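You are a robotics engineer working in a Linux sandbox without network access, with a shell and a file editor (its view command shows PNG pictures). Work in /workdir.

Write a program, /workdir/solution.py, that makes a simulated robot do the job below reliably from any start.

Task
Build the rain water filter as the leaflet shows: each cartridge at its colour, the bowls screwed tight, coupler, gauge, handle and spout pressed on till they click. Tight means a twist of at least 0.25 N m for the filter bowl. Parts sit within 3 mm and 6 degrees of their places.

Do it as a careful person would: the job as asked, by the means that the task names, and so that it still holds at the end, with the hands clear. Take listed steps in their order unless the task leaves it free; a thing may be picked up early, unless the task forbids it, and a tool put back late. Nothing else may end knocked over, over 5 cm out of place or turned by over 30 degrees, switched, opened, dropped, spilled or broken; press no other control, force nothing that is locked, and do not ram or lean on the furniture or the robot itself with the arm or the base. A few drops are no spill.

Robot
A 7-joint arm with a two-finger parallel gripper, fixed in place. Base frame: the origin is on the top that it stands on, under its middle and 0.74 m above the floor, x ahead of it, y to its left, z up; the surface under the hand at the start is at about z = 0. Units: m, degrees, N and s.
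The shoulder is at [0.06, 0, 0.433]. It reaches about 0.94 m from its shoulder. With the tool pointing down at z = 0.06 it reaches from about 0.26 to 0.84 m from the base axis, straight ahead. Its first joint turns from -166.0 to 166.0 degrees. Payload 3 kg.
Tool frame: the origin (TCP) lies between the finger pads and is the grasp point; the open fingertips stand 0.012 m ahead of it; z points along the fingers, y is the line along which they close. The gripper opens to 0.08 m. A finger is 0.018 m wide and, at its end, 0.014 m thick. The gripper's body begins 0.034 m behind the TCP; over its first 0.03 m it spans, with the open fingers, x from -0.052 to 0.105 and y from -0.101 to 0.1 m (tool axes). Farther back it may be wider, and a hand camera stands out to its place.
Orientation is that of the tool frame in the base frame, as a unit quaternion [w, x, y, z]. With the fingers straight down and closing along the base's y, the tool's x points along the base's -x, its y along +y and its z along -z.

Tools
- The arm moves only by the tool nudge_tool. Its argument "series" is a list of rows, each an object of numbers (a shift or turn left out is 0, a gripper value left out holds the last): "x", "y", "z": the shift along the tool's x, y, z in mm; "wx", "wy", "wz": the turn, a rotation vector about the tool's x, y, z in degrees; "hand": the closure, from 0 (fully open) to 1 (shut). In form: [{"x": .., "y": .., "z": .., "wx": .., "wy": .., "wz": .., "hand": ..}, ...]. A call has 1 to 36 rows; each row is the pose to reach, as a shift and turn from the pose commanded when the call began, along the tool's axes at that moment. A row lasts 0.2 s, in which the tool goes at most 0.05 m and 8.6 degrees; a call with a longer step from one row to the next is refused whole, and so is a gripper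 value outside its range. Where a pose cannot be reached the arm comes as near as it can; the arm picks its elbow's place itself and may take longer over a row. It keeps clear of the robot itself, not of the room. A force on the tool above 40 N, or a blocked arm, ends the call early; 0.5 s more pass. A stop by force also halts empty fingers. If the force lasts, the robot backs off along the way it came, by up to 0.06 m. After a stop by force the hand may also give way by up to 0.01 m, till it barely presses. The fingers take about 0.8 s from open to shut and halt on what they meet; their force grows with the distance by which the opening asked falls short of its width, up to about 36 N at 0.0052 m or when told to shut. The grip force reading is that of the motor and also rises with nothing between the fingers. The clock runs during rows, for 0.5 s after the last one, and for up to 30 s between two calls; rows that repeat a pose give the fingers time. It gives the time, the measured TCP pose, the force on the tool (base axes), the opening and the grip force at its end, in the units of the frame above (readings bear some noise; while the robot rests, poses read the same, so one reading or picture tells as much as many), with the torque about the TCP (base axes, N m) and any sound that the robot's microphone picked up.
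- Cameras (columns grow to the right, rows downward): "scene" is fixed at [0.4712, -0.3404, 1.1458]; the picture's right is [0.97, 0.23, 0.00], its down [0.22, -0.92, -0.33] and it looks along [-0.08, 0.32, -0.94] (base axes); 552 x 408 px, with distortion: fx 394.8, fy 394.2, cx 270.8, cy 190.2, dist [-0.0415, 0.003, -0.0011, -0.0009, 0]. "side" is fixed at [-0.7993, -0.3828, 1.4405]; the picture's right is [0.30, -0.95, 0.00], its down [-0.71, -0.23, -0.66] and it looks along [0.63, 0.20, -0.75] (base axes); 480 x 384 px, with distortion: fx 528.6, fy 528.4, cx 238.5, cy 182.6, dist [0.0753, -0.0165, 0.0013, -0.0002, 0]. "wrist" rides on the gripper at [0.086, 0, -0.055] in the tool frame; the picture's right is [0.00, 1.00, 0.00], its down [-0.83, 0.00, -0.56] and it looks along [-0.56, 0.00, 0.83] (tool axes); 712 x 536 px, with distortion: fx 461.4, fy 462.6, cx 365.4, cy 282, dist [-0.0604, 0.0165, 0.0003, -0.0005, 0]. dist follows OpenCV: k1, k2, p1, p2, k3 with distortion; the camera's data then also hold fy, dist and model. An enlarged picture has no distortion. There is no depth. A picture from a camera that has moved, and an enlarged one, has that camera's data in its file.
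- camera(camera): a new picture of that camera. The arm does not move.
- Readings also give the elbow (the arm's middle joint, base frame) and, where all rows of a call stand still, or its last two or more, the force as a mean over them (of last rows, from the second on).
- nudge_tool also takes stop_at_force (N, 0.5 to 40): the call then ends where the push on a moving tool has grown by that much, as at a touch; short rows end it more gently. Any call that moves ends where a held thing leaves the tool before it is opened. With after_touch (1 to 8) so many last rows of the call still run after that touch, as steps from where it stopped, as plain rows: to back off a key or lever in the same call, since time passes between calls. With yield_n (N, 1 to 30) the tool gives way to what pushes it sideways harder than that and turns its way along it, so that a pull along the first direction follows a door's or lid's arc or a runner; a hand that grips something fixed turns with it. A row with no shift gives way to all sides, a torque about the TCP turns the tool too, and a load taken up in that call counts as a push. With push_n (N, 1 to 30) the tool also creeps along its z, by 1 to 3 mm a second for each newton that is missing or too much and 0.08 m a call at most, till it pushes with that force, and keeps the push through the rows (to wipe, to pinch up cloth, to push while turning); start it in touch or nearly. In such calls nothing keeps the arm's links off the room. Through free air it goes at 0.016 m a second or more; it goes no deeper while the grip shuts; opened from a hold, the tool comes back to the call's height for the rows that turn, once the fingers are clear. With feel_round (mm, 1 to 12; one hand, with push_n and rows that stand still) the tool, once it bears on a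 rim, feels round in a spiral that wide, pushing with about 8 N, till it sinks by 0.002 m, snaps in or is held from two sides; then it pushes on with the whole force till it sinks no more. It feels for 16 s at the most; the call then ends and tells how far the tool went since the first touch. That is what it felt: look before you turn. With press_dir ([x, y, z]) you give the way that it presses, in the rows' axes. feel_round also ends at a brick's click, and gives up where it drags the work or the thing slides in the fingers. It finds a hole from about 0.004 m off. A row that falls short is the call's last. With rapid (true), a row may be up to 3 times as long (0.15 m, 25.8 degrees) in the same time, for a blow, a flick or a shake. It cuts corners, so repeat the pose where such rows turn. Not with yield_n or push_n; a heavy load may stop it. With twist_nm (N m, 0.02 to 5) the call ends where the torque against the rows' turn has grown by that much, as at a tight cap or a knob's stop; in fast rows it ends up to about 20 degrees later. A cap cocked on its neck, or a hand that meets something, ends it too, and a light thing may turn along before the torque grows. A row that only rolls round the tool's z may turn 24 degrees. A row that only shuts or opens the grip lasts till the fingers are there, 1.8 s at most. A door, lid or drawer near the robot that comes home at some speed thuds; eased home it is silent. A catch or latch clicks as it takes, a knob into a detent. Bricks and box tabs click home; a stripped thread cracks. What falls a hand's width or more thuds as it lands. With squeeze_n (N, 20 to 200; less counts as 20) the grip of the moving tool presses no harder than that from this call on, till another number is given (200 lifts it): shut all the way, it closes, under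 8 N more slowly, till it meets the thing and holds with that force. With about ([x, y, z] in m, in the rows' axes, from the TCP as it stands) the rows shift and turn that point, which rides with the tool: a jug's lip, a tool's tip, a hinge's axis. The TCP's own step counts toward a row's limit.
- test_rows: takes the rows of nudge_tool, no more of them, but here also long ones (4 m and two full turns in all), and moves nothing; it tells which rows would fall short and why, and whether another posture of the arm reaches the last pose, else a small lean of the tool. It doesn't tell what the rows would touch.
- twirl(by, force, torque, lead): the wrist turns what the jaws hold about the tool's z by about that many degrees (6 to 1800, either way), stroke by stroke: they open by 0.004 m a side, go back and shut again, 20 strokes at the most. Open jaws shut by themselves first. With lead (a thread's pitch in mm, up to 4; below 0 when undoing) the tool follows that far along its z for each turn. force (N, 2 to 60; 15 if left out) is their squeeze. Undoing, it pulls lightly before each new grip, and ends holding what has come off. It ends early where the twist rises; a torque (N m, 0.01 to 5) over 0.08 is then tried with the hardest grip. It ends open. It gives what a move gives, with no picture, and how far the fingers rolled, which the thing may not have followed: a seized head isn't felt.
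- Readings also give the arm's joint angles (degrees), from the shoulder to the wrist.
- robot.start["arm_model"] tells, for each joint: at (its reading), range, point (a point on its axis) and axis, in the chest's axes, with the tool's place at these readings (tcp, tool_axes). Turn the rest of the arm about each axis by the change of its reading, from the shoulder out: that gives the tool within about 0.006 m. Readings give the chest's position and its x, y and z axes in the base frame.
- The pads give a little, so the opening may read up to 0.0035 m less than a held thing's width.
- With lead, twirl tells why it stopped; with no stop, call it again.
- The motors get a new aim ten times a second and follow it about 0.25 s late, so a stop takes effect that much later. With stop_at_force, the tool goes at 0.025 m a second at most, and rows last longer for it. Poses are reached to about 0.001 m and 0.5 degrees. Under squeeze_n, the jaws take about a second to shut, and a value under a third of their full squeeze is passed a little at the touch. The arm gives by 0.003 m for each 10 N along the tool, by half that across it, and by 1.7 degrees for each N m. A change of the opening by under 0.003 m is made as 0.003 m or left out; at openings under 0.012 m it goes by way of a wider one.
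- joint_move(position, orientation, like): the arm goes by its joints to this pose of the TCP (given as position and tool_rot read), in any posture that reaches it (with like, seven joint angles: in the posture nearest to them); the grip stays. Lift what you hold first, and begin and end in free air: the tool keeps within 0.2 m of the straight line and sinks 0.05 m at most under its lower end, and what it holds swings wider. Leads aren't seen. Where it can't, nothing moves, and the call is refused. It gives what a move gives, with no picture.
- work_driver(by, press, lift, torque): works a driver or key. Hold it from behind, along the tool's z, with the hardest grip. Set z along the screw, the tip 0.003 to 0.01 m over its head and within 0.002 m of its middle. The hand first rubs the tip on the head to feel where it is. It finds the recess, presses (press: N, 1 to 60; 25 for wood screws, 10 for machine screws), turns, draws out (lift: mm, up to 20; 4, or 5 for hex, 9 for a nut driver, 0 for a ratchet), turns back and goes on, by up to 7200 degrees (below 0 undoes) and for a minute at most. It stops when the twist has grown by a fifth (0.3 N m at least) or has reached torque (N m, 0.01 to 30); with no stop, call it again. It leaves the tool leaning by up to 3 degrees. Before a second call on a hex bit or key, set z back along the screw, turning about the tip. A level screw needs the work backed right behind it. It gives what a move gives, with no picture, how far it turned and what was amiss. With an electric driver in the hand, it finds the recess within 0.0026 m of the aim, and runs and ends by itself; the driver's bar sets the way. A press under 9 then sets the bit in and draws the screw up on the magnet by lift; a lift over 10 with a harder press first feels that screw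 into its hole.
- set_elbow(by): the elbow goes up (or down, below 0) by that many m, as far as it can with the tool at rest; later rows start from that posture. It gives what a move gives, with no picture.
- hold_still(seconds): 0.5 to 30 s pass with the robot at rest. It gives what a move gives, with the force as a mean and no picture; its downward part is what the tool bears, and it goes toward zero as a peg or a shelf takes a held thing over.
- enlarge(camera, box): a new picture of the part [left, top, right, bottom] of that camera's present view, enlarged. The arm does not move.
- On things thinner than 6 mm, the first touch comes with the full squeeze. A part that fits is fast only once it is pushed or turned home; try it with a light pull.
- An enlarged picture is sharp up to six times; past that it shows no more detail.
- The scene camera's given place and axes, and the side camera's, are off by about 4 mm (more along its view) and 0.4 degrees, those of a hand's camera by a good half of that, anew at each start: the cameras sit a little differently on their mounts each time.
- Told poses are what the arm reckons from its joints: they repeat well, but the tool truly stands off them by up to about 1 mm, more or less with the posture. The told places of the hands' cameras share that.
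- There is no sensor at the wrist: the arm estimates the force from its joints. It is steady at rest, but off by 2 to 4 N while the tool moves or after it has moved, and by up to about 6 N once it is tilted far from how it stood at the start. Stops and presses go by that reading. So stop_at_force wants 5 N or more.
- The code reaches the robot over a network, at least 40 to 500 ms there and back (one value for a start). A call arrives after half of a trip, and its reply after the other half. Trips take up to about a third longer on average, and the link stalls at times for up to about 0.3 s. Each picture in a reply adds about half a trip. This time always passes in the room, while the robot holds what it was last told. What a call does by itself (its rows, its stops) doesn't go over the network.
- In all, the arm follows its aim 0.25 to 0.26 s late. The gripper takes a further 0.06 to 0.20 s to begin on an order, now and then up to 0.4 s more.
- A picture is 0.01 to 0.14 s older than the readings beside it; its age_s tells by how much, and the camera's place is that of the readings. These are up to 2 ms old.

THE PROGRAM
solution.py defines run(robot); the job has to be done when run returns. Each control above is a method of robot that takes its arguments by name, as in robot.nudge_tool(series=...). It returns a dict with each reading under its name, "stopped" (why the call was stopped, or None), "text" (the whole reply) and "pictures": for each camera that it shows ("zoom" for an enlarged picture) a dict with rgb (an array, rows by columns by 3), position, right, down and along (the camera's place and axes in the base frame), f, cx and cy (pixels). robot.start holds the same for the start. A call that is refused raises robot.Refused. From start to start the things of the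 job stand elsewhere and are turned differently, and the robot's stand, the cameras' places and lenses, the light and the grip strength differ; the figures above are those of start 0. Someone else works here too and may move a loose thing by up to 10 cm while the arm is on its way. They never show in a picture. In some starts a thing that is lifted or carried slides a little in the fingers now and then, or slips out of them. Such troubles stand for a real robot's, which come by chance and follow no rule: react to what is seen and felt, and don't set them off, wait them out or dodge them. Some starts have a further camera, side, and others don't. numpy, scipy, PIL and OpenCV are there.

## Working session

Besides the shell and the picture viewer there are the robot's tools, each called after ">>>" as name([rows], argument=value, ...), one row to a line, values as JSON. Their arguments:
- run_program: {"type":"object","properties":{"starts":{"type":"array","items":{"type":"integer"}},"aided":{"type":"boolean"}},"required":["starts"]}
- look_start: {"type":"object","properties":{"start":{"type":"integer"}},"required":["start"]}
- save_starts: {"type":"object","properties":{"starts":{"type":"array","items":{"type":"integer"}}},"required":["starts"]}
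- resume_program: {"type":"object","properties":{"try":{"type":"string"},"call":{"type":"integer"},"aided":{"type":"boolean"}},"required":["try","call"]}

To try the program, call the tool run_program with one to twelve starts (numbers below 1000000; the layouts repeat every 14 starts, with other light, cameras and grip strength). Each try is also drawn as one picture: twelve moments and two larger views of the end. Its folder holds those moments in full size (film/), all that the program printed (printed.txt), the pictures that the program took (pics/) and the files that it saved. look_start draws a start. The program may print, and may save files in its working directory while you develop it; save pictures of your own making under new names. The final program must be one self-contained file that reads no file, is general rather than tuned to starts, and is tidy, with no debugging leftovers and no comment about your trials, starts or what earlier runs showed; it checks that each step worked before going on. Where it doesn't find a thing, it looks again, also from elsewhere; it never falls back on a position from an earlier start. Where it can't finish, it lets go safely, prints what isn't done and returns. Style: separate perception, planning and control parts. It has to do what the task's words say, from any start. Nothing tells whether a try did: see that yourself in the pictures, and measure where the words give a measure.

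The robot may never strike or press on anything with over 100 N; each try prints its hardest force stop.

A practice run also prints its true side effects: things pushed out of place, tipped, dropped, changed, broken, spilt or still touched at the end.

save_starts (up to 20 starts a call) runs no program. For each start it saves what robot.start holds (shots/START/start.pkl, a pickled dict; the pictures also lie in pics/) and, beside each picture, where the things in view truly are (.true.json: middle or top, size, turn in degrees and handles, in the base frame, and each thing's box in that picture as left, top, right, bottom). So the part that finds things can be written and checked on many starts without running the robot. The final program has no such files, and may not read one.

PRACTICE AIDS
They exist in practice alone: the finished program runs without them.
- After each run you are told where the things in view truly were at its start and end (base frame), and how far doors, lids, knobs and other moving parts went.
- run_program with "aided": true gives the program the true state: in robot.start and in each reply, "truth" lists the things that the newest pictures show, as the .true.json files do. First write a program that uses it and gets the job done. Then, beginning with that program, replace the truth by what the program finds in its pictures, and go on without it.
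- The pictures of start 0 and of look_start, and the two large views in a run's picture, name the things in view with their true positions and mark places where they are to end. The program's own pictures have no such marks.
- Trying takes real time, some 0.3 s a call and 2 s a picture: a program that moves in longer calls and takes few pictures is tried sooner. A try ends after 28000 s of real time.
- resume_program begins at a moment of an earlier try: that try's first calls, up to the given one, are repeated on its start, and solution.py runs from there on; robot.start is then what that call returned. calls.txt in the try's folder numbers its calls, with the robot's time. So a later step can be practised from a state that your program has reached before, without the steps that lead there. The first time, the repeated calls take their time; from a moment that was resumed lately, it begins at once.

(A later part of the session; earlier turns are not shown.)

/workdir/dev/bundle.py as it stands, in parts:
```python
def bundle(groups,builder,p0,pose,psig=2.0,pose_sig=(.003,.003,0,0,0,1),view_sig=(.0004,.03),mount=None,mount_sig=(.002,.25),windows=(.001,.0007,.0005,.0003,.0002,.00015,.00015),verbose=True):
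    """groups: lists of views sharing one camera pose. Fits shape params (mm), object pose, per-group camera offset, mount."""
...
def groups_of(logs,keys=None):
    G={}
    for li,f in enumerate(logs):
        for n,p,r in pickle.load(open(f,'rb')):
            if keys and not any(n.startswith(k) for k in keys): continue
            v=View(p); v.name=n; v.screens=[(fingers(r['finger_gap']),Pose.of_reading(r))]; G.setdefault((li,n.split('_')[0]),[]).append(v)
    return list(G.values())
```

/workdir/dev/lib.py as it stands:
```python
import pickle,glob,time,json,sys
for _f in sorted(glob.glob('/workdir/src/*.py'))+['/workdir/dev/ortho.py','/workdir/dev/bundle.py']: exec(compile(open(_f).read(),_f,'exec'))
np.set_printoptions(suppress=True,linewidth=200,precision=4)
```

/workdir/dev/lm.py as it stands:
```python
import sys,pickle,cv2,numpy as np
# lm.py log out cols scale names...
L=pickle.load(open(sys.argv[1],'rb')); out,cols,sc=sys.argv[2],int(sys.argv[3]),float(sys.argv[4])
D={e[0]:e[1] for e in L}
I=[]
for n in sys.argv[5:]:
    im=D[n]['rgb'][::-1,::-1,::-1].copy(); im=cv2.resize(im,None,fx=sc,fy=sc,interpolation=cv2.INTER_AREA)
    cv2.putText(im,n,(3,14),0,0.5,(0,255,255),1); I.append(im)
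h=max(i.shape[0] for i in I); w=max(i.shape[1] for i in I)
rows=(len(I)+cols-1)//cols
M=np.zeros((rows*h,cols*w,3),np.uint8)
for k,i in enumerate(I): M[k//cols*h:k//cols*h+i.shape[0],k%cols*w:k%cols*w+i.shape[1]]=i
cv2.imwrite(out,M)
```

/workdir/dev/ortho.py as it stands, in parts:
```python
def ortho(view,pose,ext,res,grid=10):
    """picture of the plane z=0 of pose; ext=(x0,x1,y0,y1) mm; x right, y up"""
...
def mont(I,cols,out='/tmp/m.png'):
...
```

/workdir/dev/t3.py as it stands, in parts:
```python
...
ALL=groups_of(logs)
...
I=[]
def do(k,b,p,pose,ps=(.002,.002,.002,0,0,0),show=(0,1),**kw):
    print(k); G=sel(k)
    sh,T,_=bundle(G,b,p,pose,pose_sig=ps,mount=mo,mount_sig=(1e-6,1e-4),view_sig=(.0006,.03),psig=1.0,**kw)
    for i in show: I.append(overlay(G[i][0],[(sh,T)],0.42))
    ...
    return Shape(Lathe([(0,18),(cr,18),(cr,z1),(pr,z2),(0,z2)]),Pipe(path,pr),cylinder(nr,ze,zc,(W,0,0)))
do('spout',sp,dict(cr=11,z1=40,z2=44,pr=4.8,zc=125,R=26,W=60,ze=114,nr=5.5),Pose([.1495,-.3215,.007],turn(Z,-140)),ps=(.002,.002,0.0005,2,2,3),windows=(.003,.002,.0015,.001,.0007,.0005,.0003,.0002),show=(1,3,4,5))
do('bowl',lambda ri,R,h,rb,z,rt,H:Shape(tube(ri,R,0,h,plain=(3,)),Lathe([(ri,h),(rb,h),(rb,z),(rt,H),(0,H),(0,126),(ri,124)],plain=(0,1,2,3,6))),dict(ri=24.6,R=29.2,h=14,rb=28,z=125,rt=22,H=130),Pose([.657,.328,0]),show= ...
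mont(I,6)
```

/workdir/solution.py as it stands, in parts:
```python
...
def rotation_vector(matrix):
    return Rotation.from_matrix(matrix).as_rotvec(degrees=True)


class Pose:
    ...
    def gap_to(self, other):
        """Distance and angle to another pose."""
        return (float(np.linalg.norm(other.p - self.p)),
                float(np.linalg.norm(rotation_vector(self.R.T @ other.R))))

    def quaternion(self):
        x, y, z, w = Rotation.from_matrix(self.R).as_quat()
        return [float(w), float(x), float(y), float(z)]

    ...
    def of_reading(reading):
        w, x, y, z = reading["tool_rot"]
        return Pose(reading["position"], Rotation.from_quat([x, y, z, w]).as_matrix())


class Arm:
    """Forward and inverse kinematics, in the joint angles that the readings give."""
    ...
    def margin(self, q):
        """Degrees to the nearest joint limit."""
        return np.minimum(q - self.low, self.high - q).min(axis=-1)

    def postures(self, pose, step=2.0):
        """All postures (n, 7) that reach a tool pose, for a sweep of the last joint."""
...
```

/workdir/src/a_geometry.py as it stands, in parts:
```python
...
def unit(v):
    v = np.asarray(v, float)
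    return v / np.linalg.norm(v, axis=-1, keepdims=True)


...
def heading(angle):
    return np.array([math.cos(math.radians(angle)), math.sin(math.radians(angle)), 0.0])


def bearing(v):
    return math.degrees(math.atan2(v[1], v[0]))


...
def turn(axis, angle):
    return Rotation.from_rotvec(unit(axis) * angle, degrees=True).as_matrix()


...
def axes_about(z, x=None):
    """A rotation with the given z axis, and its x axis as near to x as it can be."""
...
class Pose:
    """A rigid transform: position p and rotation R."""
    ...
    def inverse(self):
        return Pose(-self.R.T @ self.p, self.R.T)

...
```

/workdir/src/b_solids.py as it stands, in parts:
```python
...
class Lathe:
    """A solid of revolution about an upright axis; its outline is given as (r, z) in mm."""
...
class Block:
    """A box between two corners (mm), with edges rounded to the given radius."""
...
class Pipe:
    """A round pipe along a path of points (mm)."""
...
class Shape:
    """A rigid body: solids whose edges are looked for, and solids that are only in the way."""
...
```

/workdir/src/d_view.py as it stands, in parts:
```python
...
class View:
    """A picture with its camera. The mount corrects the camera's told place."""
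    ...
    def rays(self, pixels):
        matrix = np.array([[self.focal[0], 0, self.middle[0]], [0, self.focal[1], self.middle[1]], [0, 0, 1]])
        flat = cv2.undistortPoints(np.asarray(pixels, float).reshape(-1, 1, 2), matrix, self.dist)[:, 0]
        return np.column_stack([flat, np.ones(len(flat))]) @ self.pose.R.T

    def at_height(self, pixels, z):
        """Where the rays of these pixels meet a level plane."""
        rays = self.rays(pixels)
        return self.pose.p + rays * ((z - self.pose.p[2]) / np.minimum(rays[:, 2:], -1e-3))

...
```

View /tmp/m.png

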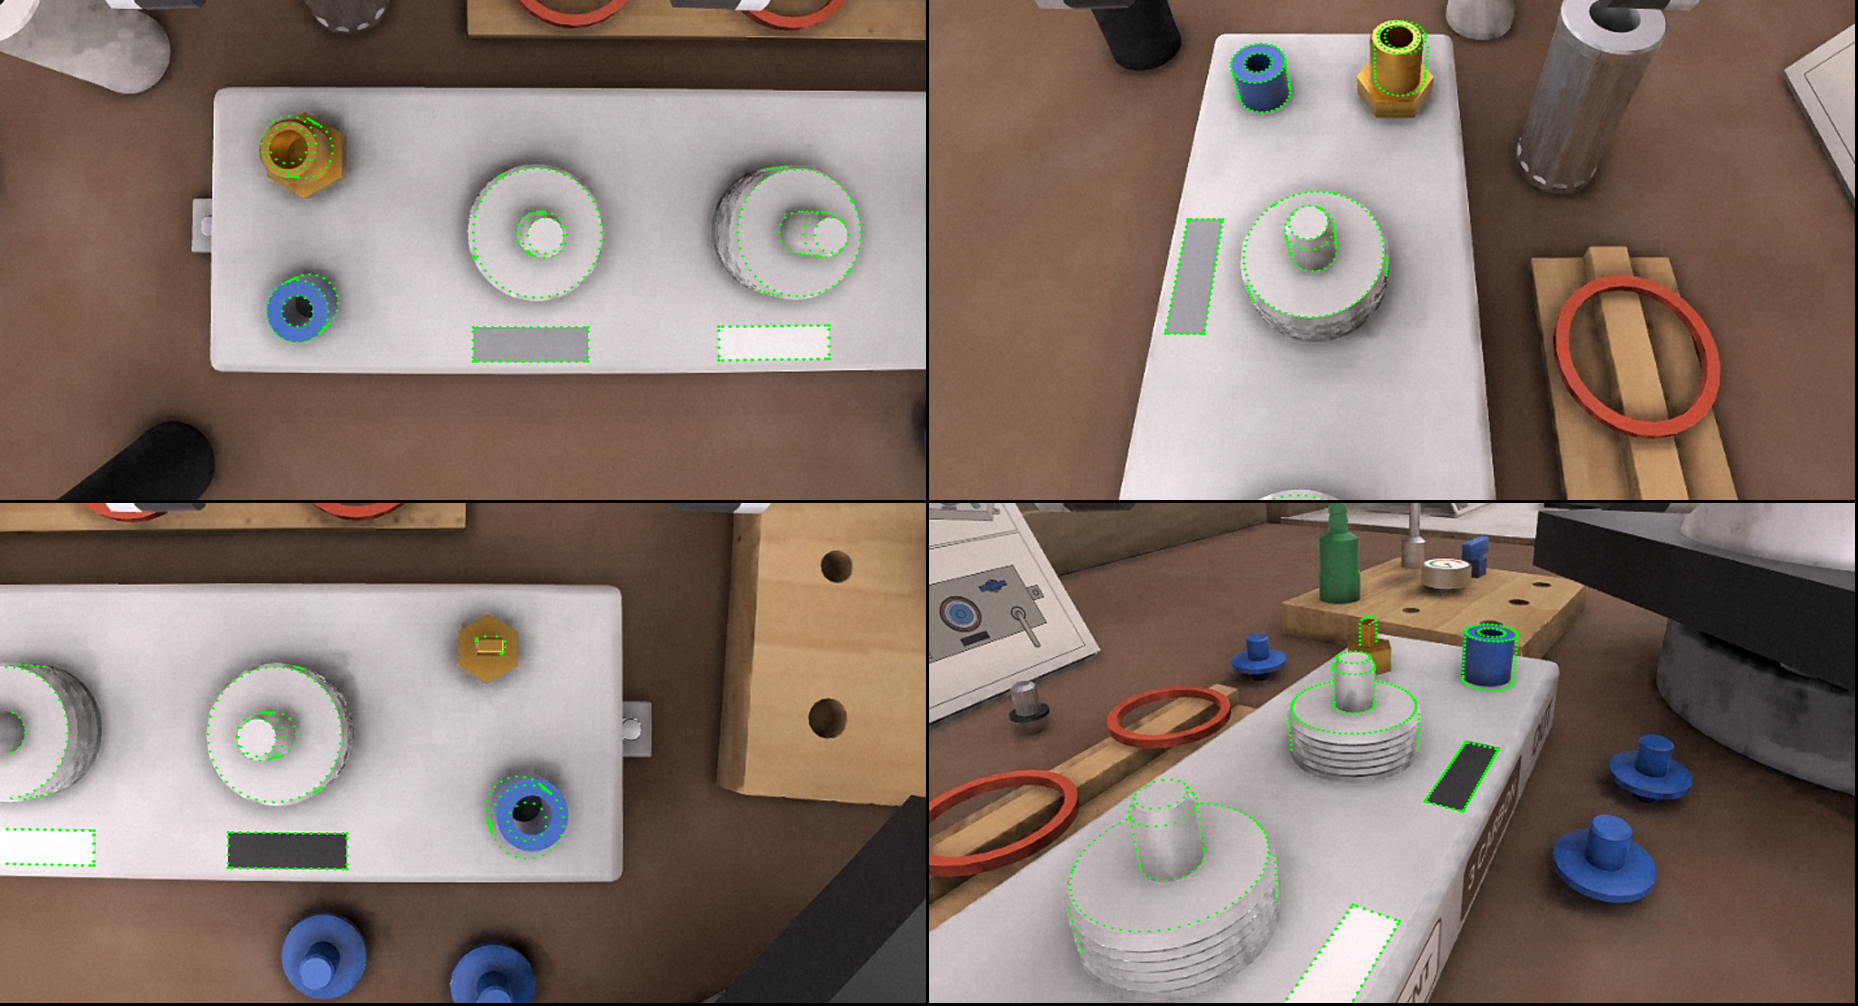

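```bash
cd /workdir && python3 - <<'E'
import re
s=open('dev/t3.py').read()
lines=s.split('\n')
keep=[l for l in lines if not (l.startswith("do('") and not l.startswith(("do('spout","do('bowl"))) and not l.startswith('print(M') and not l.startswith('mont')]
s='\n'.join(keep).replace('show=(1,3,4,5)','show=(1,2,3)').replace('show=(1,2,3,4)','show=(0,1,2)')
s+='''
V={v.name:v for g in ALL for v in g}
for v in V.values(): v.pose=v.told@mo
print([n for n in V if '_' not in n])
for n in 'qrs':
    if n in V: I.append(V[n].rgb[::-1,::-1,::-1].astype(np.uint8).copy()[:,:])
mont(I,6)
'''
open('dev/t3.py','w').write(s)
E
python3 dev/t3.py
```

```text
spout
cr=10.96(0.04) z1=41.83(0.13) z2=46.00(0.16) pr=4.76(0.02) zc=125.18(0.22) R=27.67(0.21) W=58.33(0.15) ze=116.85(0.21) nr=4.79(0.08)
 support 0.71 mount [-1.8013 -0.2358 -0.8776] [ 0.0511 -0.1218 -0.0537] view rms [0.2927 0.1188 0.4158] [0.0051 0.0063 0.004 ] pose [ 0.15   -0.3212  0.0072] [   2.8536    0.9501 -140.0326]
bowl
ri=24.60(1.00) R=29.36(0.05) h=17.09(0.08) rb=28.21(0.05) z=125.14(0.30) rt=21.49(0.87) H=129.13(0.56)
 support 0.8 mount [-1.8013 -0.2358 -0.8776] [ 0.0511 -0.1218 -0.0537] view rms [0.0439 0.1621 0.0392] [0.0037 0.0068 0.0076] pose [0.6571 0.3278 0.    ] [ 0.  0. -0.]
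['A', 'B', 'C', 'D', 'E', 'F', 'G', 'H', 'I', 'J', 'K', 'L', 'a', 'b', 'c', 'd', 'f', 'g', 'h', 'i', 'k', 'l', 'm', 'n', 'o', 'p', 'q', 'r', 's']
```

View /tmp/m.png

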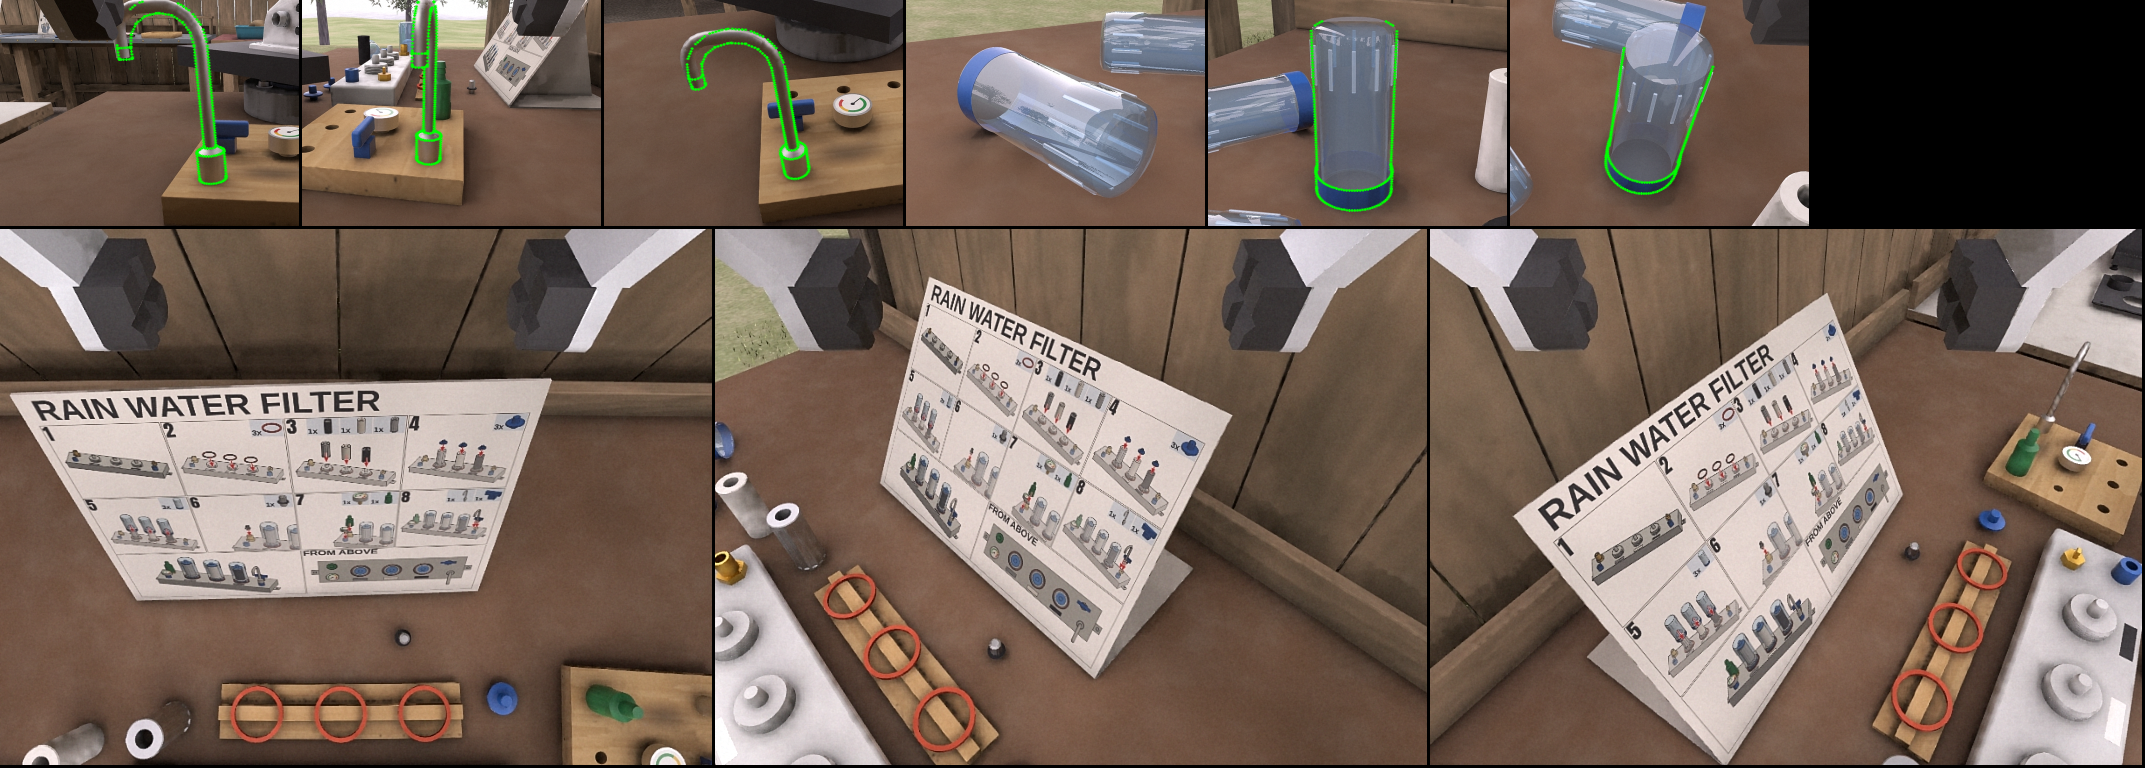

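```bash
cd /workdir && cat > dev/t4.py <<'E'
exec(open('dev/lib.py').read())
logs=['runs/005_start4/log.pkl','runs/007_start4/log.pkl']
a=pickle.load(open('/tmp/cal4.pkl','rb')); M=Pose(a[0],a[1]); mo=Pose(a[2],a[3])
V={v.name:v for g in groups_of(logs) for v in g}
for v in V.values(): v.pose=v.told@mo
off={'q':0,'r':715,'s':1430}
def px(n,u,v): return np.array([711-(u-off[n]),535-(v-229)])
def tri(obs):
    A=0;b=0
    for n,(u,v) in obs.items():
        w=V[n]; d=unit(w.rays(px(n,u,v))[0]); P=np.eye(3)-np.outer(d,d); A=A+P; b=b+P@w.pose.p
    return np.linalg.solve(A,b)
C=[tri(o) for o in [dict(q=(10,393),r=(930,278),s=(1514,515)),dict(q=(551,379),r=(1232,415),s=(1828,293)),dict(q=(477,591),r=(1098,678),s=(1902,494)),dict(q=(137,600),r=(881,484),s=(1728,764))]]
C+=[V['r'].at_height(px('r',1192,568),0.003)[0],V['s'].at_height(px('s',1588,657),0.003)[0]]
mid=(C[2]+C[3])/2; mid[2]=0; F=Pose(mid,axes_about(Z,C[3]-C[2]))
print(F.inverse()(np.array(C))*1000, M.inverse()(mid), bearing(F.R[:,0]))
R=Pose([.445,-.0225,0],turn(Z,45))
pr=Pose([.1495,-.3215,0],np.column_stack([heading(-140),Z,np.cross(heading(-140),Z)]))
I=[ortho(V['k'],R@Pose([0,0,.007]),(-160,20,-45,45),0.3,10),ortho(V['l'],R@Pose([-.14,0,0],np.column_stack([-Y,Z,-X])),(-45,45,-10,30),0.2,5),ortho(V['G_spout'],pr,(-20,90,100,175),0.25,10),ortho(V['h_spout'],pr,(-20,90,100,175),0.25,10),
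 ortho(V['G'],Pose([0,-.135,0],np.column_stack([X,Z,-Y])),(-260,220,-20,300),0.8,20),ortho(V['L'],Pose([0.146,0,0],np.column_stack([Y,Z,X])),(-160,240,-20,200),0.8,20)]
mont(I,4)
E
python3 dev/t4.py
```

```text
[[ 211.4398 -152.05    261.9445]
 [-208.9192 -148.9635  263.7111]
 [-209.592     0.        3.0598]
 [ 209.592     0.        2.7864]
 [-208.3301 -188.9977    3.    ]
 [ 211.2756 -189.9473    3.    ]] [ 0.0177 -0.2462 -0.    ] 46.792938629539
```

View /tmp/m.png

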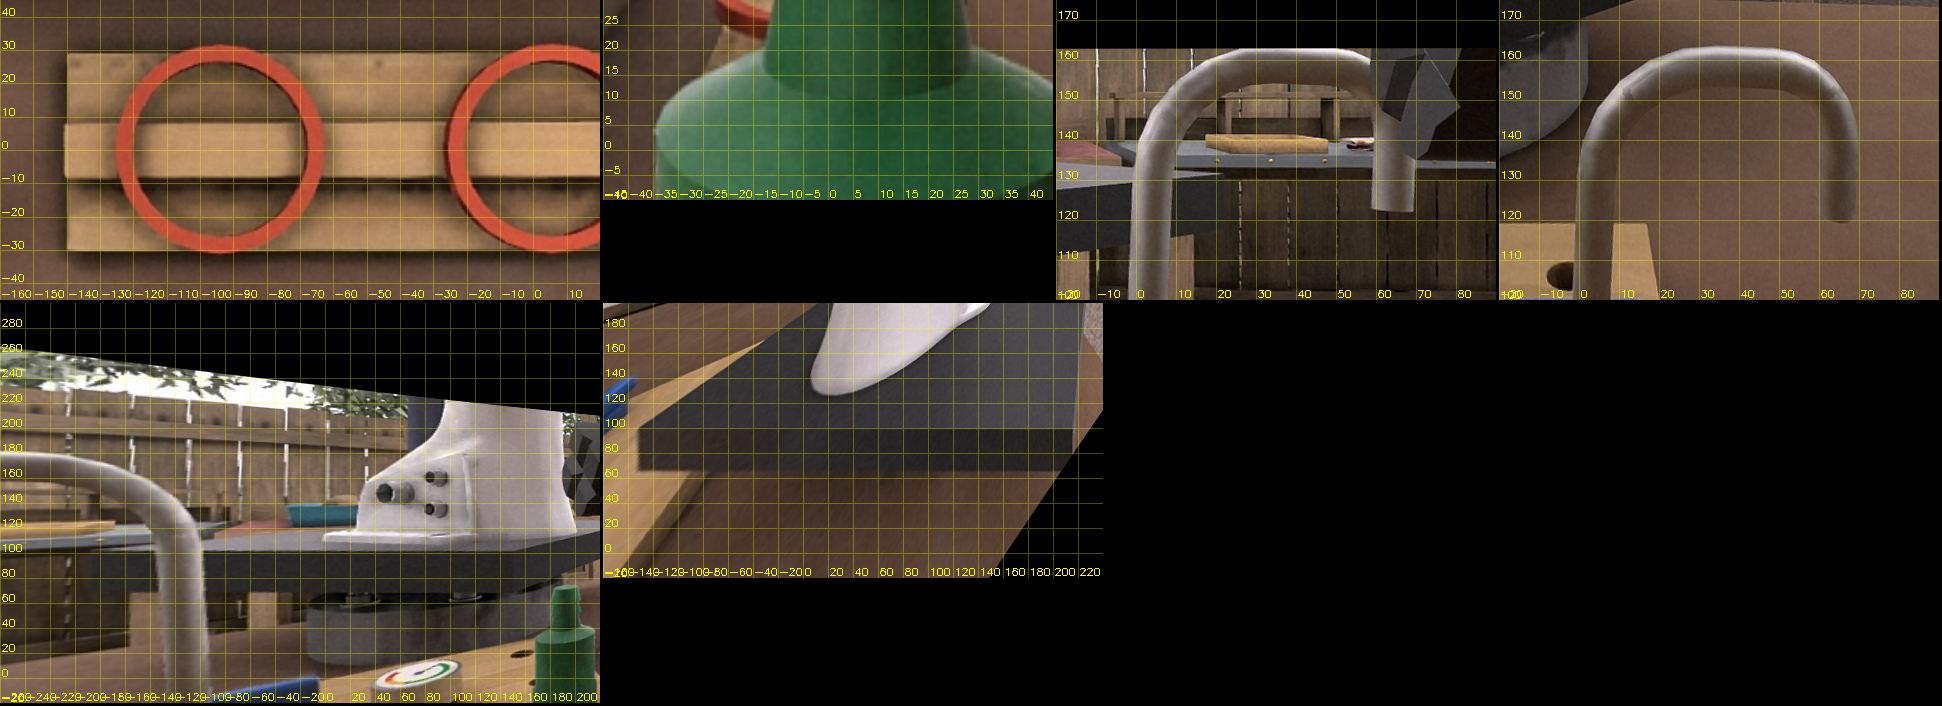

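```bash
cd /workdir && cat > src/c_kit.py <<'E'


# ======================================================================================
# The kit and the hand, as shapes (mm)
# ======================================================================================

def cylinder(radius, bottom, top, at=(0, 0, 0)):
    return Lathe([(0, bottom), (radius, bottom), (radius, top), (0, top)], at)


def tube(inner, outer, bottom, top, at=(0, 0, 0), plain=()):
    return Lathe([(inner, bottom), (outer, bottom), (outer, top), (inner, top)], at, plain)


def at_mm(place):
    return (1000 * place[0], 1000 * place[1], 0)


# The manifold's x runs to its inlet, its y to the side with the colour labels.
DECK, BOSS_TOP, SPIGOT_TOP = 0.040, 0.058, 0.076
BOSS_X = (0.095, 0.0, -0.095)
INLET, GAUGE_PORT = (0.180, -0.028, 0.072), (0.180, 0.028, 0.058)
TAP_STEM, SPOUT_PORT = (-0.168, -0.030, 0.064), (-0.182, 0.026, 0.062)
LABEL_Y = 0.0435
THREAD_PITCH = 3.0

BODY = Block((-220, -55, 0), (220, 55, 39.7), 4)
BOSSES = [Lathe([(0, 40), (24, 40), (24, 56), (23, 58), (7.4, 58), (7.4, 72), (5.8, 76), (0, 76)],
                at_mm((x, 0)), plain=(1, 2)) for x in BOSS_X]
LABELS = [Block((1000 * x - 22, 37, 39.9), (1000 * x + 22, 50, 40.1)) for x in BOSS_X]
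INLET_PIPE = Lathe([(6.5, 50), (10.55, 50), (10.55, 68.7), (9.4, 72), (6.5, 72)], at_mm(INLET), plain=(0, 2))
GAUGE_SOCKET = tube(5.5, 11, 40, 58, at_mm(GAUGE_PORT), plain=(0,))
SPOUT_SOCKET = tube(6.5, 12, 40, 62, at_mm(SPOUT_PORT), plain=(0,))
BLADE = Block((-172.5, -32.5, 51), (-163.5, -27.5, 64), 0.7)
NUTS = [cylinder(15, 40, 50, at_mm(INLET)), cylinder(11, 40, 52, at_mm(TAP_STEM))]
TABS = Block((-242, -11, 0), (242, 11, 7))
MANIFOLD = Shape(*BOSSES, *LABELS, INLET_PIPE, GAUGE_SOCKET, SPOUT_SOCKET, BLADE, unseen=[BODY, TABS, *NUTS])

# A part's origin is the middle of its foot, its z its axis as it is built in.
SEAL = Shape(tube(25.1, 29.7, 0, 4.5))
CARTRIDGE = Shape(tube(9, 18.8, 0, 90))
PLUG = Shape(Lathe([(0, 0), (6.5, 0), (8, 2), (8, 10), (17.5, 10), (17.5, 13), (7, 14), (7, 27), (6, 28),
                    (0, 28)], plain=(2, 3)))
STRAINER = Shape(Lathe([(0, 0), (5, 0), (6, 2), (6, 10), (9.8, 10), (9.8, 12), (6.15, 12), (6.15, 26), (3.9, 28),
                        (0, 28)], plain=(2, 3)))
BOWL = Shape(tube(24.6, 29.3, 0, 17, plain=(3,)),
             Lathe([(24.6, 17), (28.2, 17), (28.2, 125), (22, 130), (0, 130), (0, 126), (24.6, 124)],
                   plain=(0, 1, 3, 6)))
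COUPLER = Shape(Lathe([(11, 0), (15.9, 0), (15.9, 19), (14.7, 21), (14.7, 47), (7.45, 51), (6.2, 57), (7.45, 57),
                       (6.2, 65), (7.45, 65), (5.8, 73), (0, 73), (0, 42), (11, 42)], plain=(0, 2, 3, 6, 8, 13)))
GAUGE = Shape(Lathe([(0, 0), (5, 0), (5, 16), (9, 16), (9, 23), (20, 23), (20, 38), (17.7, 38), (0, 38)]))
HANDLE = Shape(Block((-23, -4.4, 16), (23, 4.4, 32), 2), Block((-10, -8, 0), (10, 8, 16.5), 0.7))
NECK = [(0, 0, 44), (0, 0, 125), (0.8, 0, 132), (4, 0, 139.5), (11, 0, 147), (20, 0, 151.3), (30, 0, 152.3),
        (40, 0, 151.3), (49, 0, 147), (56, 0, 139.5), (59.2, 0, 132), (60, 0, 125), (60, 0, 117)]
SPOUT = Shape(Lathe([(0, 0), (6, 0), (6, 18), (11, 18), (11, 42), (4.8, 46), (0, 46)]), Pipe(NECK, 4.8))

# The furniture of the job: the block of fittings, the seals' rack and the leaflet's board.
HOLDER_TOP, HOLDER_PITCH = 0.025, 0.062
HOLDER = Shape(Block((-94, -94, 0), (94, 94, 25)))
RACK_TOP = 0.016
RACK = Shape(Block((-140, -29, 0), (140, 29, 7)), Block((-141, -8, 7), (141, 8, 16)))
BOARD = Shape(Block((-210, -2, 0), (210, 0, 300)))
BOARD_LEAN = 30.0

JAW_RANGE, FINGER_TIP, PAD_HEEL = 0.08, 0.012, -0.006


def fingers(gap):
    """The two fingers at an opening, in the tool's frame."""
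    half, solids = 500 * gap, []
    for side in (-1, 1):
        for width, inner, outer, back, front in ((9, 0, 15, -6, 12), (11, 8, 19, -14, -6), (12, 10, 25, -34, -14)):
            near, far = sorted((side * (half + inner), side * (half + outer)))
            solids.append(Block((-width, near, back), (width, far, front)))
    return Shape(*solids)
E
cat > dev/exp_lib.py <<'E'
import pickle
DOWN=np.diag([-1.,1,-1])
def down(p,yaw): return Pose(p,turn(Z,yaw)@DOWN)   # yaw 0: closing along base y, camera toward -x
class D:
    def __init__(s,robot):
        s.robot=robot; s.log=[]; s.r=robot.start
        st=robot.start
        s.arm=Arm({'arm_model':{'point':[[.06,0,0]],'range':[[-164,164],[-99,99],[-164,164],[6,174],[-164,164],[-33,179],[-209,119]]},'chest position':[0,0,.433]})
        s.mount=Pose([-0.0018,-0.00024,-0.00088],Rotation.from_rotvec([.051,-.122,-.054],degrees=True).as_matrix())
    @property
    def pose(s): return Pose.of_reading(s.r)
    def say(s,tag):
        r=s.r; ex={k:v for k,v in r.items() if k not in('text','time_s','position','tool_rot','ft_force','torque','finger_gap','grip_force','joint angles','elbow','chest position','chest axes','pictures','truth',"joints allow a turn about the tool's z of") and v is not None}
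        print(tag,r['position'],'F',r['ft_force'],'T',r['torque'][2],'gap',r['finger_gap'],r['grip_force'],ex or '')
    def go(s,P):
        Q=s.arm.postures(P); c=np.abs(Q[:,2])+0.5*np.abs(Q[:,4])+5*np.maximum(0,20-s.arm.margin(Q))
        s.r=s.robot.joint_move(position=P.p.tolist(),orientation=P.quaternion(),like=Q[c.argmin()].tolist())
    def to(s,P,step=0.04,**kw):
        d,a=s.pose.gap_to(P); n=max(1,int(np.ceil(max(d/step,a/8)))); rel=s.pose.inverse()@P; rows=[]
        for i in range(1,n+1):
            p=rel.p*1000*i/n; w=rotation_vector(rel.R)*i/n
            rows.append(dict(zip(('x','y','z','wx','wy','wz'),map(float,[*p,*w]))))
        s.r=s.robot.nudge_tool(series=rows,**kw)
    def dz(s,mm,n=1,**kw): s.r=s.robot.nudge_tool(series=[{'z':mm*(i+1)/n} for i in range(n)],**kw)
    def gap(s,mm,**kw): s.r=s.robot.nudge_tool(series=[{'hand':1-mm/80}],**kw)
    def zoom(s,name,box=(150,230,580,536)):
        r=s.robot.enlarge(camera='wrist',box=list(box)) if box else s.robot.camera(camera='wrist')
        p=list(r['pictures'].values())[0]; s.log.append((name,p,s.r)); v=View(p,s.mount); v.screens=[(fingers(s.r['finger_gap']),s.pose)]; return v
    def save(s): pickle.dump(s.log,open('log.pkl','wb'))
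M=Pose([0.3786,0.0744,0],turn(Z,45))
E
cat > dev/mk.sh <<'E'
#!/bin/bash
# builds an experiment: library + stdin
cd /workdir; cat src/[a-e]_*.py dev/exp_lib.py - > solution.py
E
chmod +x dev/mk.sh; dev/mk.sh <<'E'
def run(robot):
    d=D(robot); B=(60,200,660,536)
    S=[np.array(p) for p in ([.378,-.0898,0],[.445,-.0225,0],[.512,.0447,0])]
    d.go(down(S[1]+[0,0,.12],45)); d.to(down(S[1]+[0,0,.0265],45)); d.say('at'); d.zoom('open',B)
    for g in (58,56,53,48):
        d.gap(g); d.say('gap%d'%g); d.zoom('g%d'%g,B); d.dz(-30); d.say(' lifted'); d.zoom('up%d'%g,B); d.dz(30); d.gap(70)
    d.dz(-80,2)
    w=heading(135)*0.0274
    d.to(down(S[2]+w+[0,0,.1],45)); d.gap(16); d.to(down(S[2]+w+[0,0,.0265],45)); d.say('wall'); d.gap(0,squeeze_n=20); d.say('shut'); d.zoom('wall',B); d.dz(-50); d.zoom('wallup',B); d.say('up')
    d.save()
E
```

```text
(no output)
```

>>> run_program(starts=[4])

```text
start 4: the program ran to its end; ended at 29 s after 35 calls; force stops 2, the hardest at 198 N; side effects: none; picture: runs/008_start4/film.png
truly, at the start (base frame, m): bowl seal middle [0.512, 0.045, 0.018], turned -135.0 degrees; mesh cartridge middle [0.575, 0.121, 0.045], turned -112.0 degrees; cartridge plug middle [0.322, -0.165, 0.014], turned 64.0 degrees; bowl seal middle [0.445, -0.023, 0.018], turned -135.0 degrees; sediment cartridge middle [0.628, 0.212, 0.045], turned -161.0 degrees; cartridge plug middle [0.239, 0.068, 0.014], turned -138.0 degrees; bowl seal middle [0.378, -0.09, 0.018], turned -135.0 degrees; carbon cartridge middle [0.479, 0.328, 0.045], turned 58.0 degrees; cartridge plug middle [0.181, 0.027, 0.014], turned 85.0 degrees; inlet strainer middle [0.451, -0.133, 0.014], turned 86.0 degrees; filter bowl middle [0.586,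 0.452, 0.029], turned -118.0 degrees; filter bowl middle [0.657, 0.328, 0.065], turned -110.0 degrees; filter bowl middle [0.771, 0.4, 0.029], turned 101.0 degrees; hose coupler middle [0.245, -0.241, 0.062], turned -140.0 degrees; pressure gauge middle [0.157, -0.234, 0.028], turned -140.0 degrees; tap handle middle [0.11, -0.274, 0.041], turned -140.0 degrees
truly, at the end (base frame, m): bowl seal middle [0.512, 0.045, 0.018], turned -135.0 degrees; mesh cartridge middle [0.575, 0.121, 0.045], turned -112.0 degrees; cartridge plug middle [0.322, -0.165, 0.014], turned 64.0 degrees; bowl seal middle [0.448, -0.026, 0.018], turned -146.0 degrees; sediment cartridge middle [0.628, 0.212, 0.045], turned -161.0 degrees; cartridge plug middle [0.239, 0.068, 0.014], turned -138.0 degrees; bowl seal middle [0.378, -0.09, 0.018], turned -135.0 degrees; carbon cartridge middle [0.479, 0.328, 0.045], turned 58.0 degrees; cartridge plug middle [0.181, 0.027, 0.014], turned 85.0 degrees; inlet strainer middle [0.451, -0.133, 0.014], turned 86.0 degrees; filter bowl middle [0.586, 0.452, 0.029], turned -118.0 degrees; filter bowl middle [0.657, 0.328, 0.065], turned -110.0 degrees; filter bowl middle [0.771, 0.4, 0.029], turned 101.0 degrees; hose coupler middle [0.245, -0.241, 0.062], turned -140.0 degrees; pressure gauge middle [0.157, -0.234, 0.028], turned -140.0 degrees; tap handle middle [0.11, -0.274, 0.041], turned -140.0 degrees
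at [0.4458, -0.0215, 0.0275] F [1.3, -1.2, 6.5] T 0.15 gap 0.0799 0.0 
gap58 [0.4457, -0.022, 0.0274] F [1.1, 0.7, 0.1] T 0.08 gap 0.0581 0.8 {'mean force': [1.11, 0.62, 0.23]}
 lifted [0.4449, -0.0219, 0.0568] F [1.3, 0.2, 0.4] T 0.04 gap 0.0581 0.3 
gap56 [0.4444, -0.0221, 0.0329] F [0.7, 0.4, 1.4] T 0.0 gap 0.0559 0.1 {'mean force': [0.7, 0.45, 1.19], 'stops so far': '1, the hardest at 96 N'}
 lifted [0.4449, -0.0219, 0.0625] F [1.0, 0.1, -0.6] T -0.02 gap 0.0559 0.1 {'stops so far': '1, the hardest at 96 N'}
gap53 [0.4448, -0.0222, 0.0326] F [0.4, 0.4, 0.6] T 0.1 gap 0.0528 0.1 {'mean force': [0.35, 0.31, 0.61], 'stops so far': '1, the hardest at 96 N'}
 lifted [0.4448, -0.0215, 0.0622] F [0.4, 0.3, -0.9] T -0.02 gap 0.0528 0.1 {'stops so far': '1, the hardest at 96 N'}
gap48 [0.4446, -0.0221, 0.0322] F [0.9, 1.9, 0.6] T 0.16 gap 0.048 0.0 {'mean force': [0.99, 1.85, 0.57], 'stops so far': '1, the hardest at 96 N'}
 lifted [0.4449, -0.0221, 0.0624] F [0.6, -0.4, -1.4] T -0.01 gap 0.048 0.0 {'stops so far': '1, the hardest at 96 N'}
wall [0.4833, 0.068, 0.0463] F [10.7, -10.4, -5.5] T -0.06 gap 0.0139 0.1 {'stopped': 'stopped in row 2: the force on the tool passed its limit at 198 N (the readings are from after the stop); the commanded pose is now the measured one', 'stops so far': '2, the hardest at 198 N', 'stopped in row 2': 'the force on the tool passed its limit at 198 N (the readings are from after the stop); the commanded pose is now the measured one'}
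shut [0.4787, 0.072, 0.0478] F [0.6, 0.6, 0.4] T 0.15 gap 0.0 27.5 {'mean force': [4.45, -3.01, -1.72], 'stops so far': '2, the hardest at 198 N'}
up [0.4829, 0.0701, 0.0976] F [2.1, 1.9, 0.1] T -0.02 gap 0.0 27.1 {'stops so far': '2, the hardest at 198 N'}
```

```bash
cd /workdir && python3 dev/lm.py runs/008_start4/log.pkl /tmp/m.png 3 0.7 open g58 up58 g56 up56 wall
```

```text
(no output)
```

View /tmp/m.png

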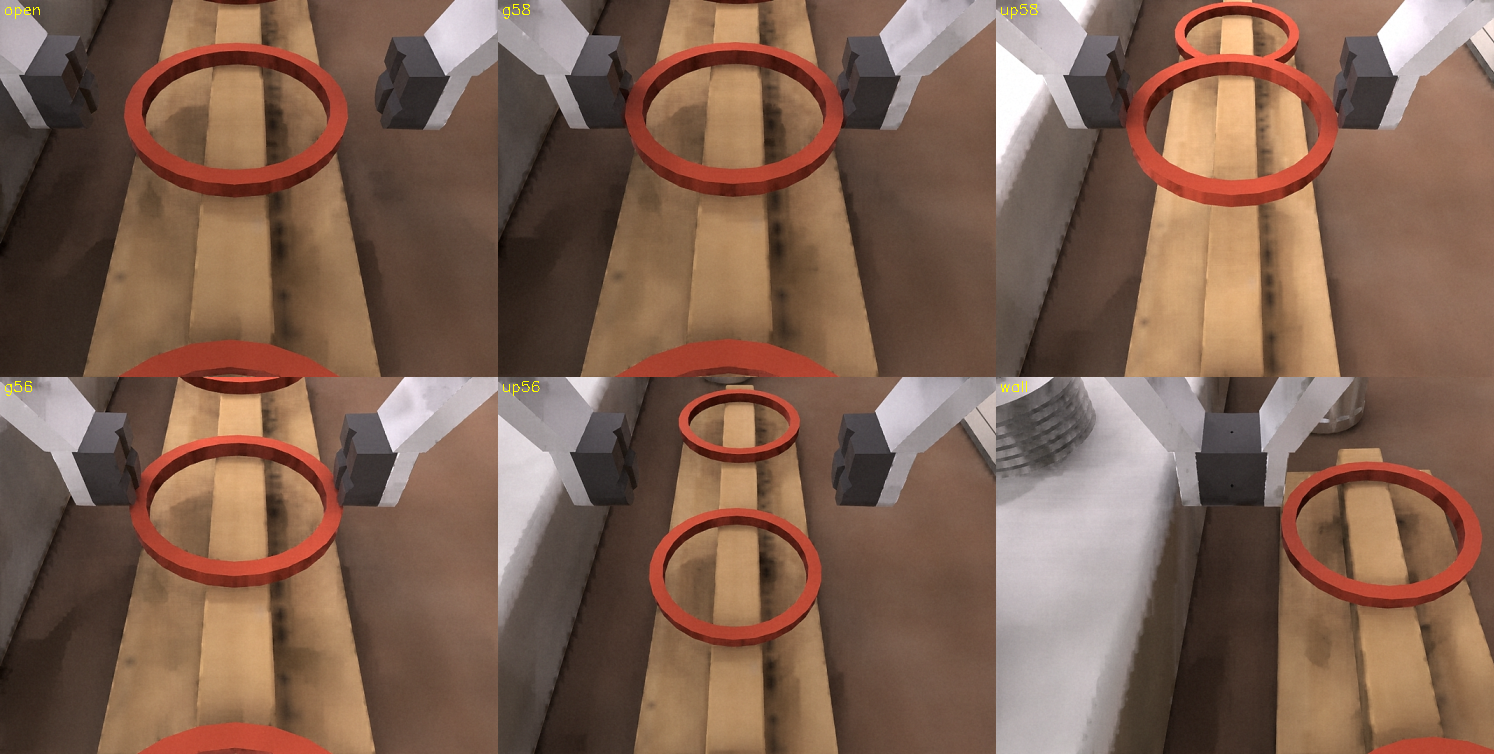

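```bash
cd /workdir
dev/mk.sh <<'E'
def run(robot):
    d=D(robot); B=(60,130,660,536)
    def pick(tag,p,yaw,open_,shut=0,**kw):
        d.gap(open_); d.go(down(np.array([p[0],p[1],max(p[2]+.1,.2)]),yaw)); d.to(down(np.add(p,[0,0,.03]),yaw)); d.zoom(tag+'_pre',B); d.to(down(p,yaw),stop_at_force=8); d.say(tag+' at')
        d.gap(shut,**kw); d.say(' shut'); d.zoom(tag+'_shut',B); d.dz(-150,5); d.zoom(tag+'_up',B); d.say(' up')
    def over(tag,p,yaw,h):
        d.go(down(np.array([p[0],p[1],max(p[2]+h+.05,.2)]),yaw)); d.to(down(np.add(p,[0,0,h]),yaw),step=.02); d.to(down(np.add(p,[0,0,h]),yaw)); d.say(tag+' over'); d.zoom(tag+'_over',B)
    def leave(tag,g):
        d.zoom(tag+'_in',B); d.gap(g); d.dz(-60,2); d.zoom(tag+'_done',B); d.dz(-80,2)
    b=M([0,0,0])
    pick('seal',[.445,-.0225,.0265],0,70,57.5); over('seal',b+[0,0,.054],0,.035); d.dz(35,stop_at_force=6); d.say(' in'); leave('seal',68)
    pick('cart',[.628,.212,.075],76,60); over('cart',b+[0,0,.133],30,.028); d.dz(32,stop_at_force=8); d.say(' in'); d.dz(4,stop_at_force=15); d.say(' press'); leave('cart',55)
    pick('plug',[.3218,-.1646,.0275],90,30); over('plug',b+[0,0,.1655],30,.018); d.dz(22,stop_at_force=8); d.say(' in'); d.dz(6,stop_at_force=15); d.say(' press'); leave('plug',30)
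    pick('bowl',[.657,.328,.112],30,80); over('bowl',b+[0,0,.17],30,.125); d.dz(110,5); d.say(' low'); d.zoom('bowl_low',B); d.dz(30,stop_at_force=8); d.say(' in'); d.zoom('bowl_in',B)
    d.save()
    for i in range(3):
        d.r=robot.twirl(by=720,force=30,torque=0.4,lead=3); print(d.r['text']); d.zoom('bowl_tw%d'%i,B)
    d.dz(-60,2); d.zoom('bowl_done',B)
    d.save()
E
```

```text
(no output)
```

>>> run_program(starts=[4])

```text
start 4: the program ran to its end; ended at 175 s after 84 calls; force stops 0; side effects: none; picture: runs/009_start4/film.png
truly, at the start (base frame, m): bowl seal middle [0.512, 0.045, 0.018], turned -135.0 degrees; mesh cartridge middle [0.575, 0.121, 0.045], turned -112.0 degrees; cartridge plug middle [0.322, -0.165, 0.014], turned 64.0 degrees; bowl seal middle [0.445, -0.023, 0.018], turned -135.0 degrees; sediment cartridge middle [0.628, 0.212, 0.045], turned -161.0 degrees; cartridge plug middle [0.239, 0.068, 0.014], turned -138.0 degrees; bowl seal middle [0.378, -0.09, 0.018], turned -135.0 degrees; carbon cartridge middle [0.479, 0.328, 0.045], turned 58.0 degrees; cartridge plug middle [0.181, 0.027, 0.014], turned 85.0 degrees; inlet strainer middle [0.451, -0.133, 0.014], turned 86.0 degrees; filter bowl middle [0.586, 0.452, 0.029], turned -118.0 degrees; filter bowl middle [0.657, 0.328, 0.065], turned -110.0 degrees; filter bowl middle [0.771, 0.4, 0.029], turned 101.0 degrees; hose coupler middle [0.245, -0.241, 0.062], turned -140.0 degrees; pressure gauge middle [0.157, -0.234, 0.028], turned -140.0 degrees; tap handle middle [0.11, -0.274, 0.041], turned -140.0 degrees
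truly, at the end (base frame, m): bowl seal middle [0.512, 0.045, 0.018], turned -135.0 degrees; mesh cartridge middle [0.575, 0.121, 0.045], turned -112.0 degrees; cartridge plug middle [0.379, 0.074, 0.157], turned 3.0 degrees; bowl seal middle [0.444, -0.02, 0.018], turned -134.0 degrees; sediment cartridge middle [0.379, 0.074, 0.103], turned 153.0 degrees; cartridge plug middle [0.239, 0.068, 0.014], turned -138.0 degrees; bowl seal middle [0.378, -0.09, 0.018], turned -135.0 degrees; carbon cartridge middle [0.479, 0.328, 0.045], turned 58.0 degrees; cartridge plug middle [0.181, 0.027, 0.014], turned 85.0 degrees; inlet strainer middle [0.451, -0.133, 0.014], turned 86.0 degrees; filter bowl middle [0.586, 0.452, 0.029], turned -118.0 degrees; filter bowl middle [0.378, 0.074, 0.11], turned 70.0 degrees; filter bowl middle [0.771, 0.4, 0.029], turned 101.0 degrees; hose coupler middle [0.245, -0.241, 0.062], turned -140.0 degrees; pressure gauge middle [0.157, -0.234, 0.028], turned -140.0 degrees; tap handle middle [0.11, -0.274, 0.041], turned -140.0 degrees
commanded pose now lies on the row's line, as far along as the tool got", 'stopped in row 1': "the force on the tool changed by as much as was asked; the commanded pose now lies on the row's line, as far along as the tool got"}
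 press [0.3793, 0.0741, 0.1695] F [-2.1, 0.0, 16.2] T -0.01 gap 0.0128 34.9 
bowl at [0.6559, 0.3271, 0.1107] F [1.5, 0.8, 1.2] T 0.19 gap 0.0799 0.0 
 shut [0.6561, 0.327, 0.1109] F [1.5, 0.8, 1.5] T 0.2 gap 0.0583 35.1 {'mean force': [1.5, 0.74, 1.34]}
 up [0.6565, 0.3278, 0.2611] F [1.1, -0.4, -0.5] T 0.03 gap 0.0583 34.6 
bowl over [0.3784, 0.0742, 0.2947] F [0.6, 0.1, 0.7] T 0.13 gap 0.0583 34.7 
 low [0.3786, 0.0744, 0.1852] F [0.6, 1.0, -0.4] T 0.16 gap 0.0583 34.8 
 in [0.378, 0.074, 0.1631] F [0.3, 0.7, 1.6] T 0.12 gap 0.0583 34.6 {'stopped': "stopped in row 1: the force on the tool changed by as much as was asked; the commanded pose now lies on the row's line, as far along as the tool got", 'stopped in row 1': "the force on the tool changed by as much as was asked; the commanded pose now lies on the row's line, as far along as the tool got"}
time_s: 135.5
position: [0.3782, 0.0741, 0.1569]
tool_rot: [-0.002, -0.248, 0.969, -0.004]
ft_force: [1.6, -0.2, 0.0]
mean force: [1.47, -0.11, 0.0]
torque: [0.01, 0.19, 0.02]
finger_gap: 0.0739
grip_force: 0.0
joint angles: [19.3, 6.5, -5.5, 167.6, 1.2, 6.0, -16.0]
elbow: [0.1729, 0.0308, 0.738]
chest position: [0.0001, 0.0, 0.433]
chest axes: [[1.0, 0.0, 0.0], [0.0, 1.0, 0.0], [0.0, 0.0, 1.0]]
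fingers rolled: 720.0
strokes: 6
time_s: 160.9
position: [0.3785, 0.0745, 0.1561]
tool_rot: [-0.003, -0.185, 0.983, 0.0]
ft_force: [0.9, 1.3, 0.0]
mean force: [0.96, 1.3, 0.12]
torque: [-0.18, 0.08, 0.03]
finger_gap: 0.0733
grip_force: 0.1
joint angles: [17.8, 6.8, -3.6, 167.4, 3.5, 6.2, -10.6]
elbow: [0.1749, 0.0311, 0.7368]
chest position: [0.0001, 0.0, 0.433]
chest axes: [[1.0, 0.0, 0.0], [0.0, 1.0, 0.0], [0.0, 0.0, 1.0]]
fingers rolled: 164.0
strokes: 4
stopped: the twist at the wrist rose to the torque asked for
time_s: 174.0
position: [0.3798, 0.0747, 0.1561]
tool_rot: [-0.002, -0.116, 0.993, 0.0]
ft_force: [0.4, 0.5, 1.2]
mean force: [0.39, 0.61, 1.3]
torque: [-0.05, 0.12, 0.08]
finger_gap: 0.0733
grip_force: 0.1
joint angles: [19.1, 6.9, -4.5, 167.2, 5.2, 6.3, -3.9]
elbow: [0.1751, 0.0329, 0.737]
chest position: [0.0001, 0.0, 0.433]
chest axes: [[1.0, 0.0, 0.0], [0.0, 1.0, 0.0], [0.0, 0.0, 1.0]]
fingers rolled: 0.0
strokes: 2
stopped: the twist at the wrist rose to the torque asked for
```

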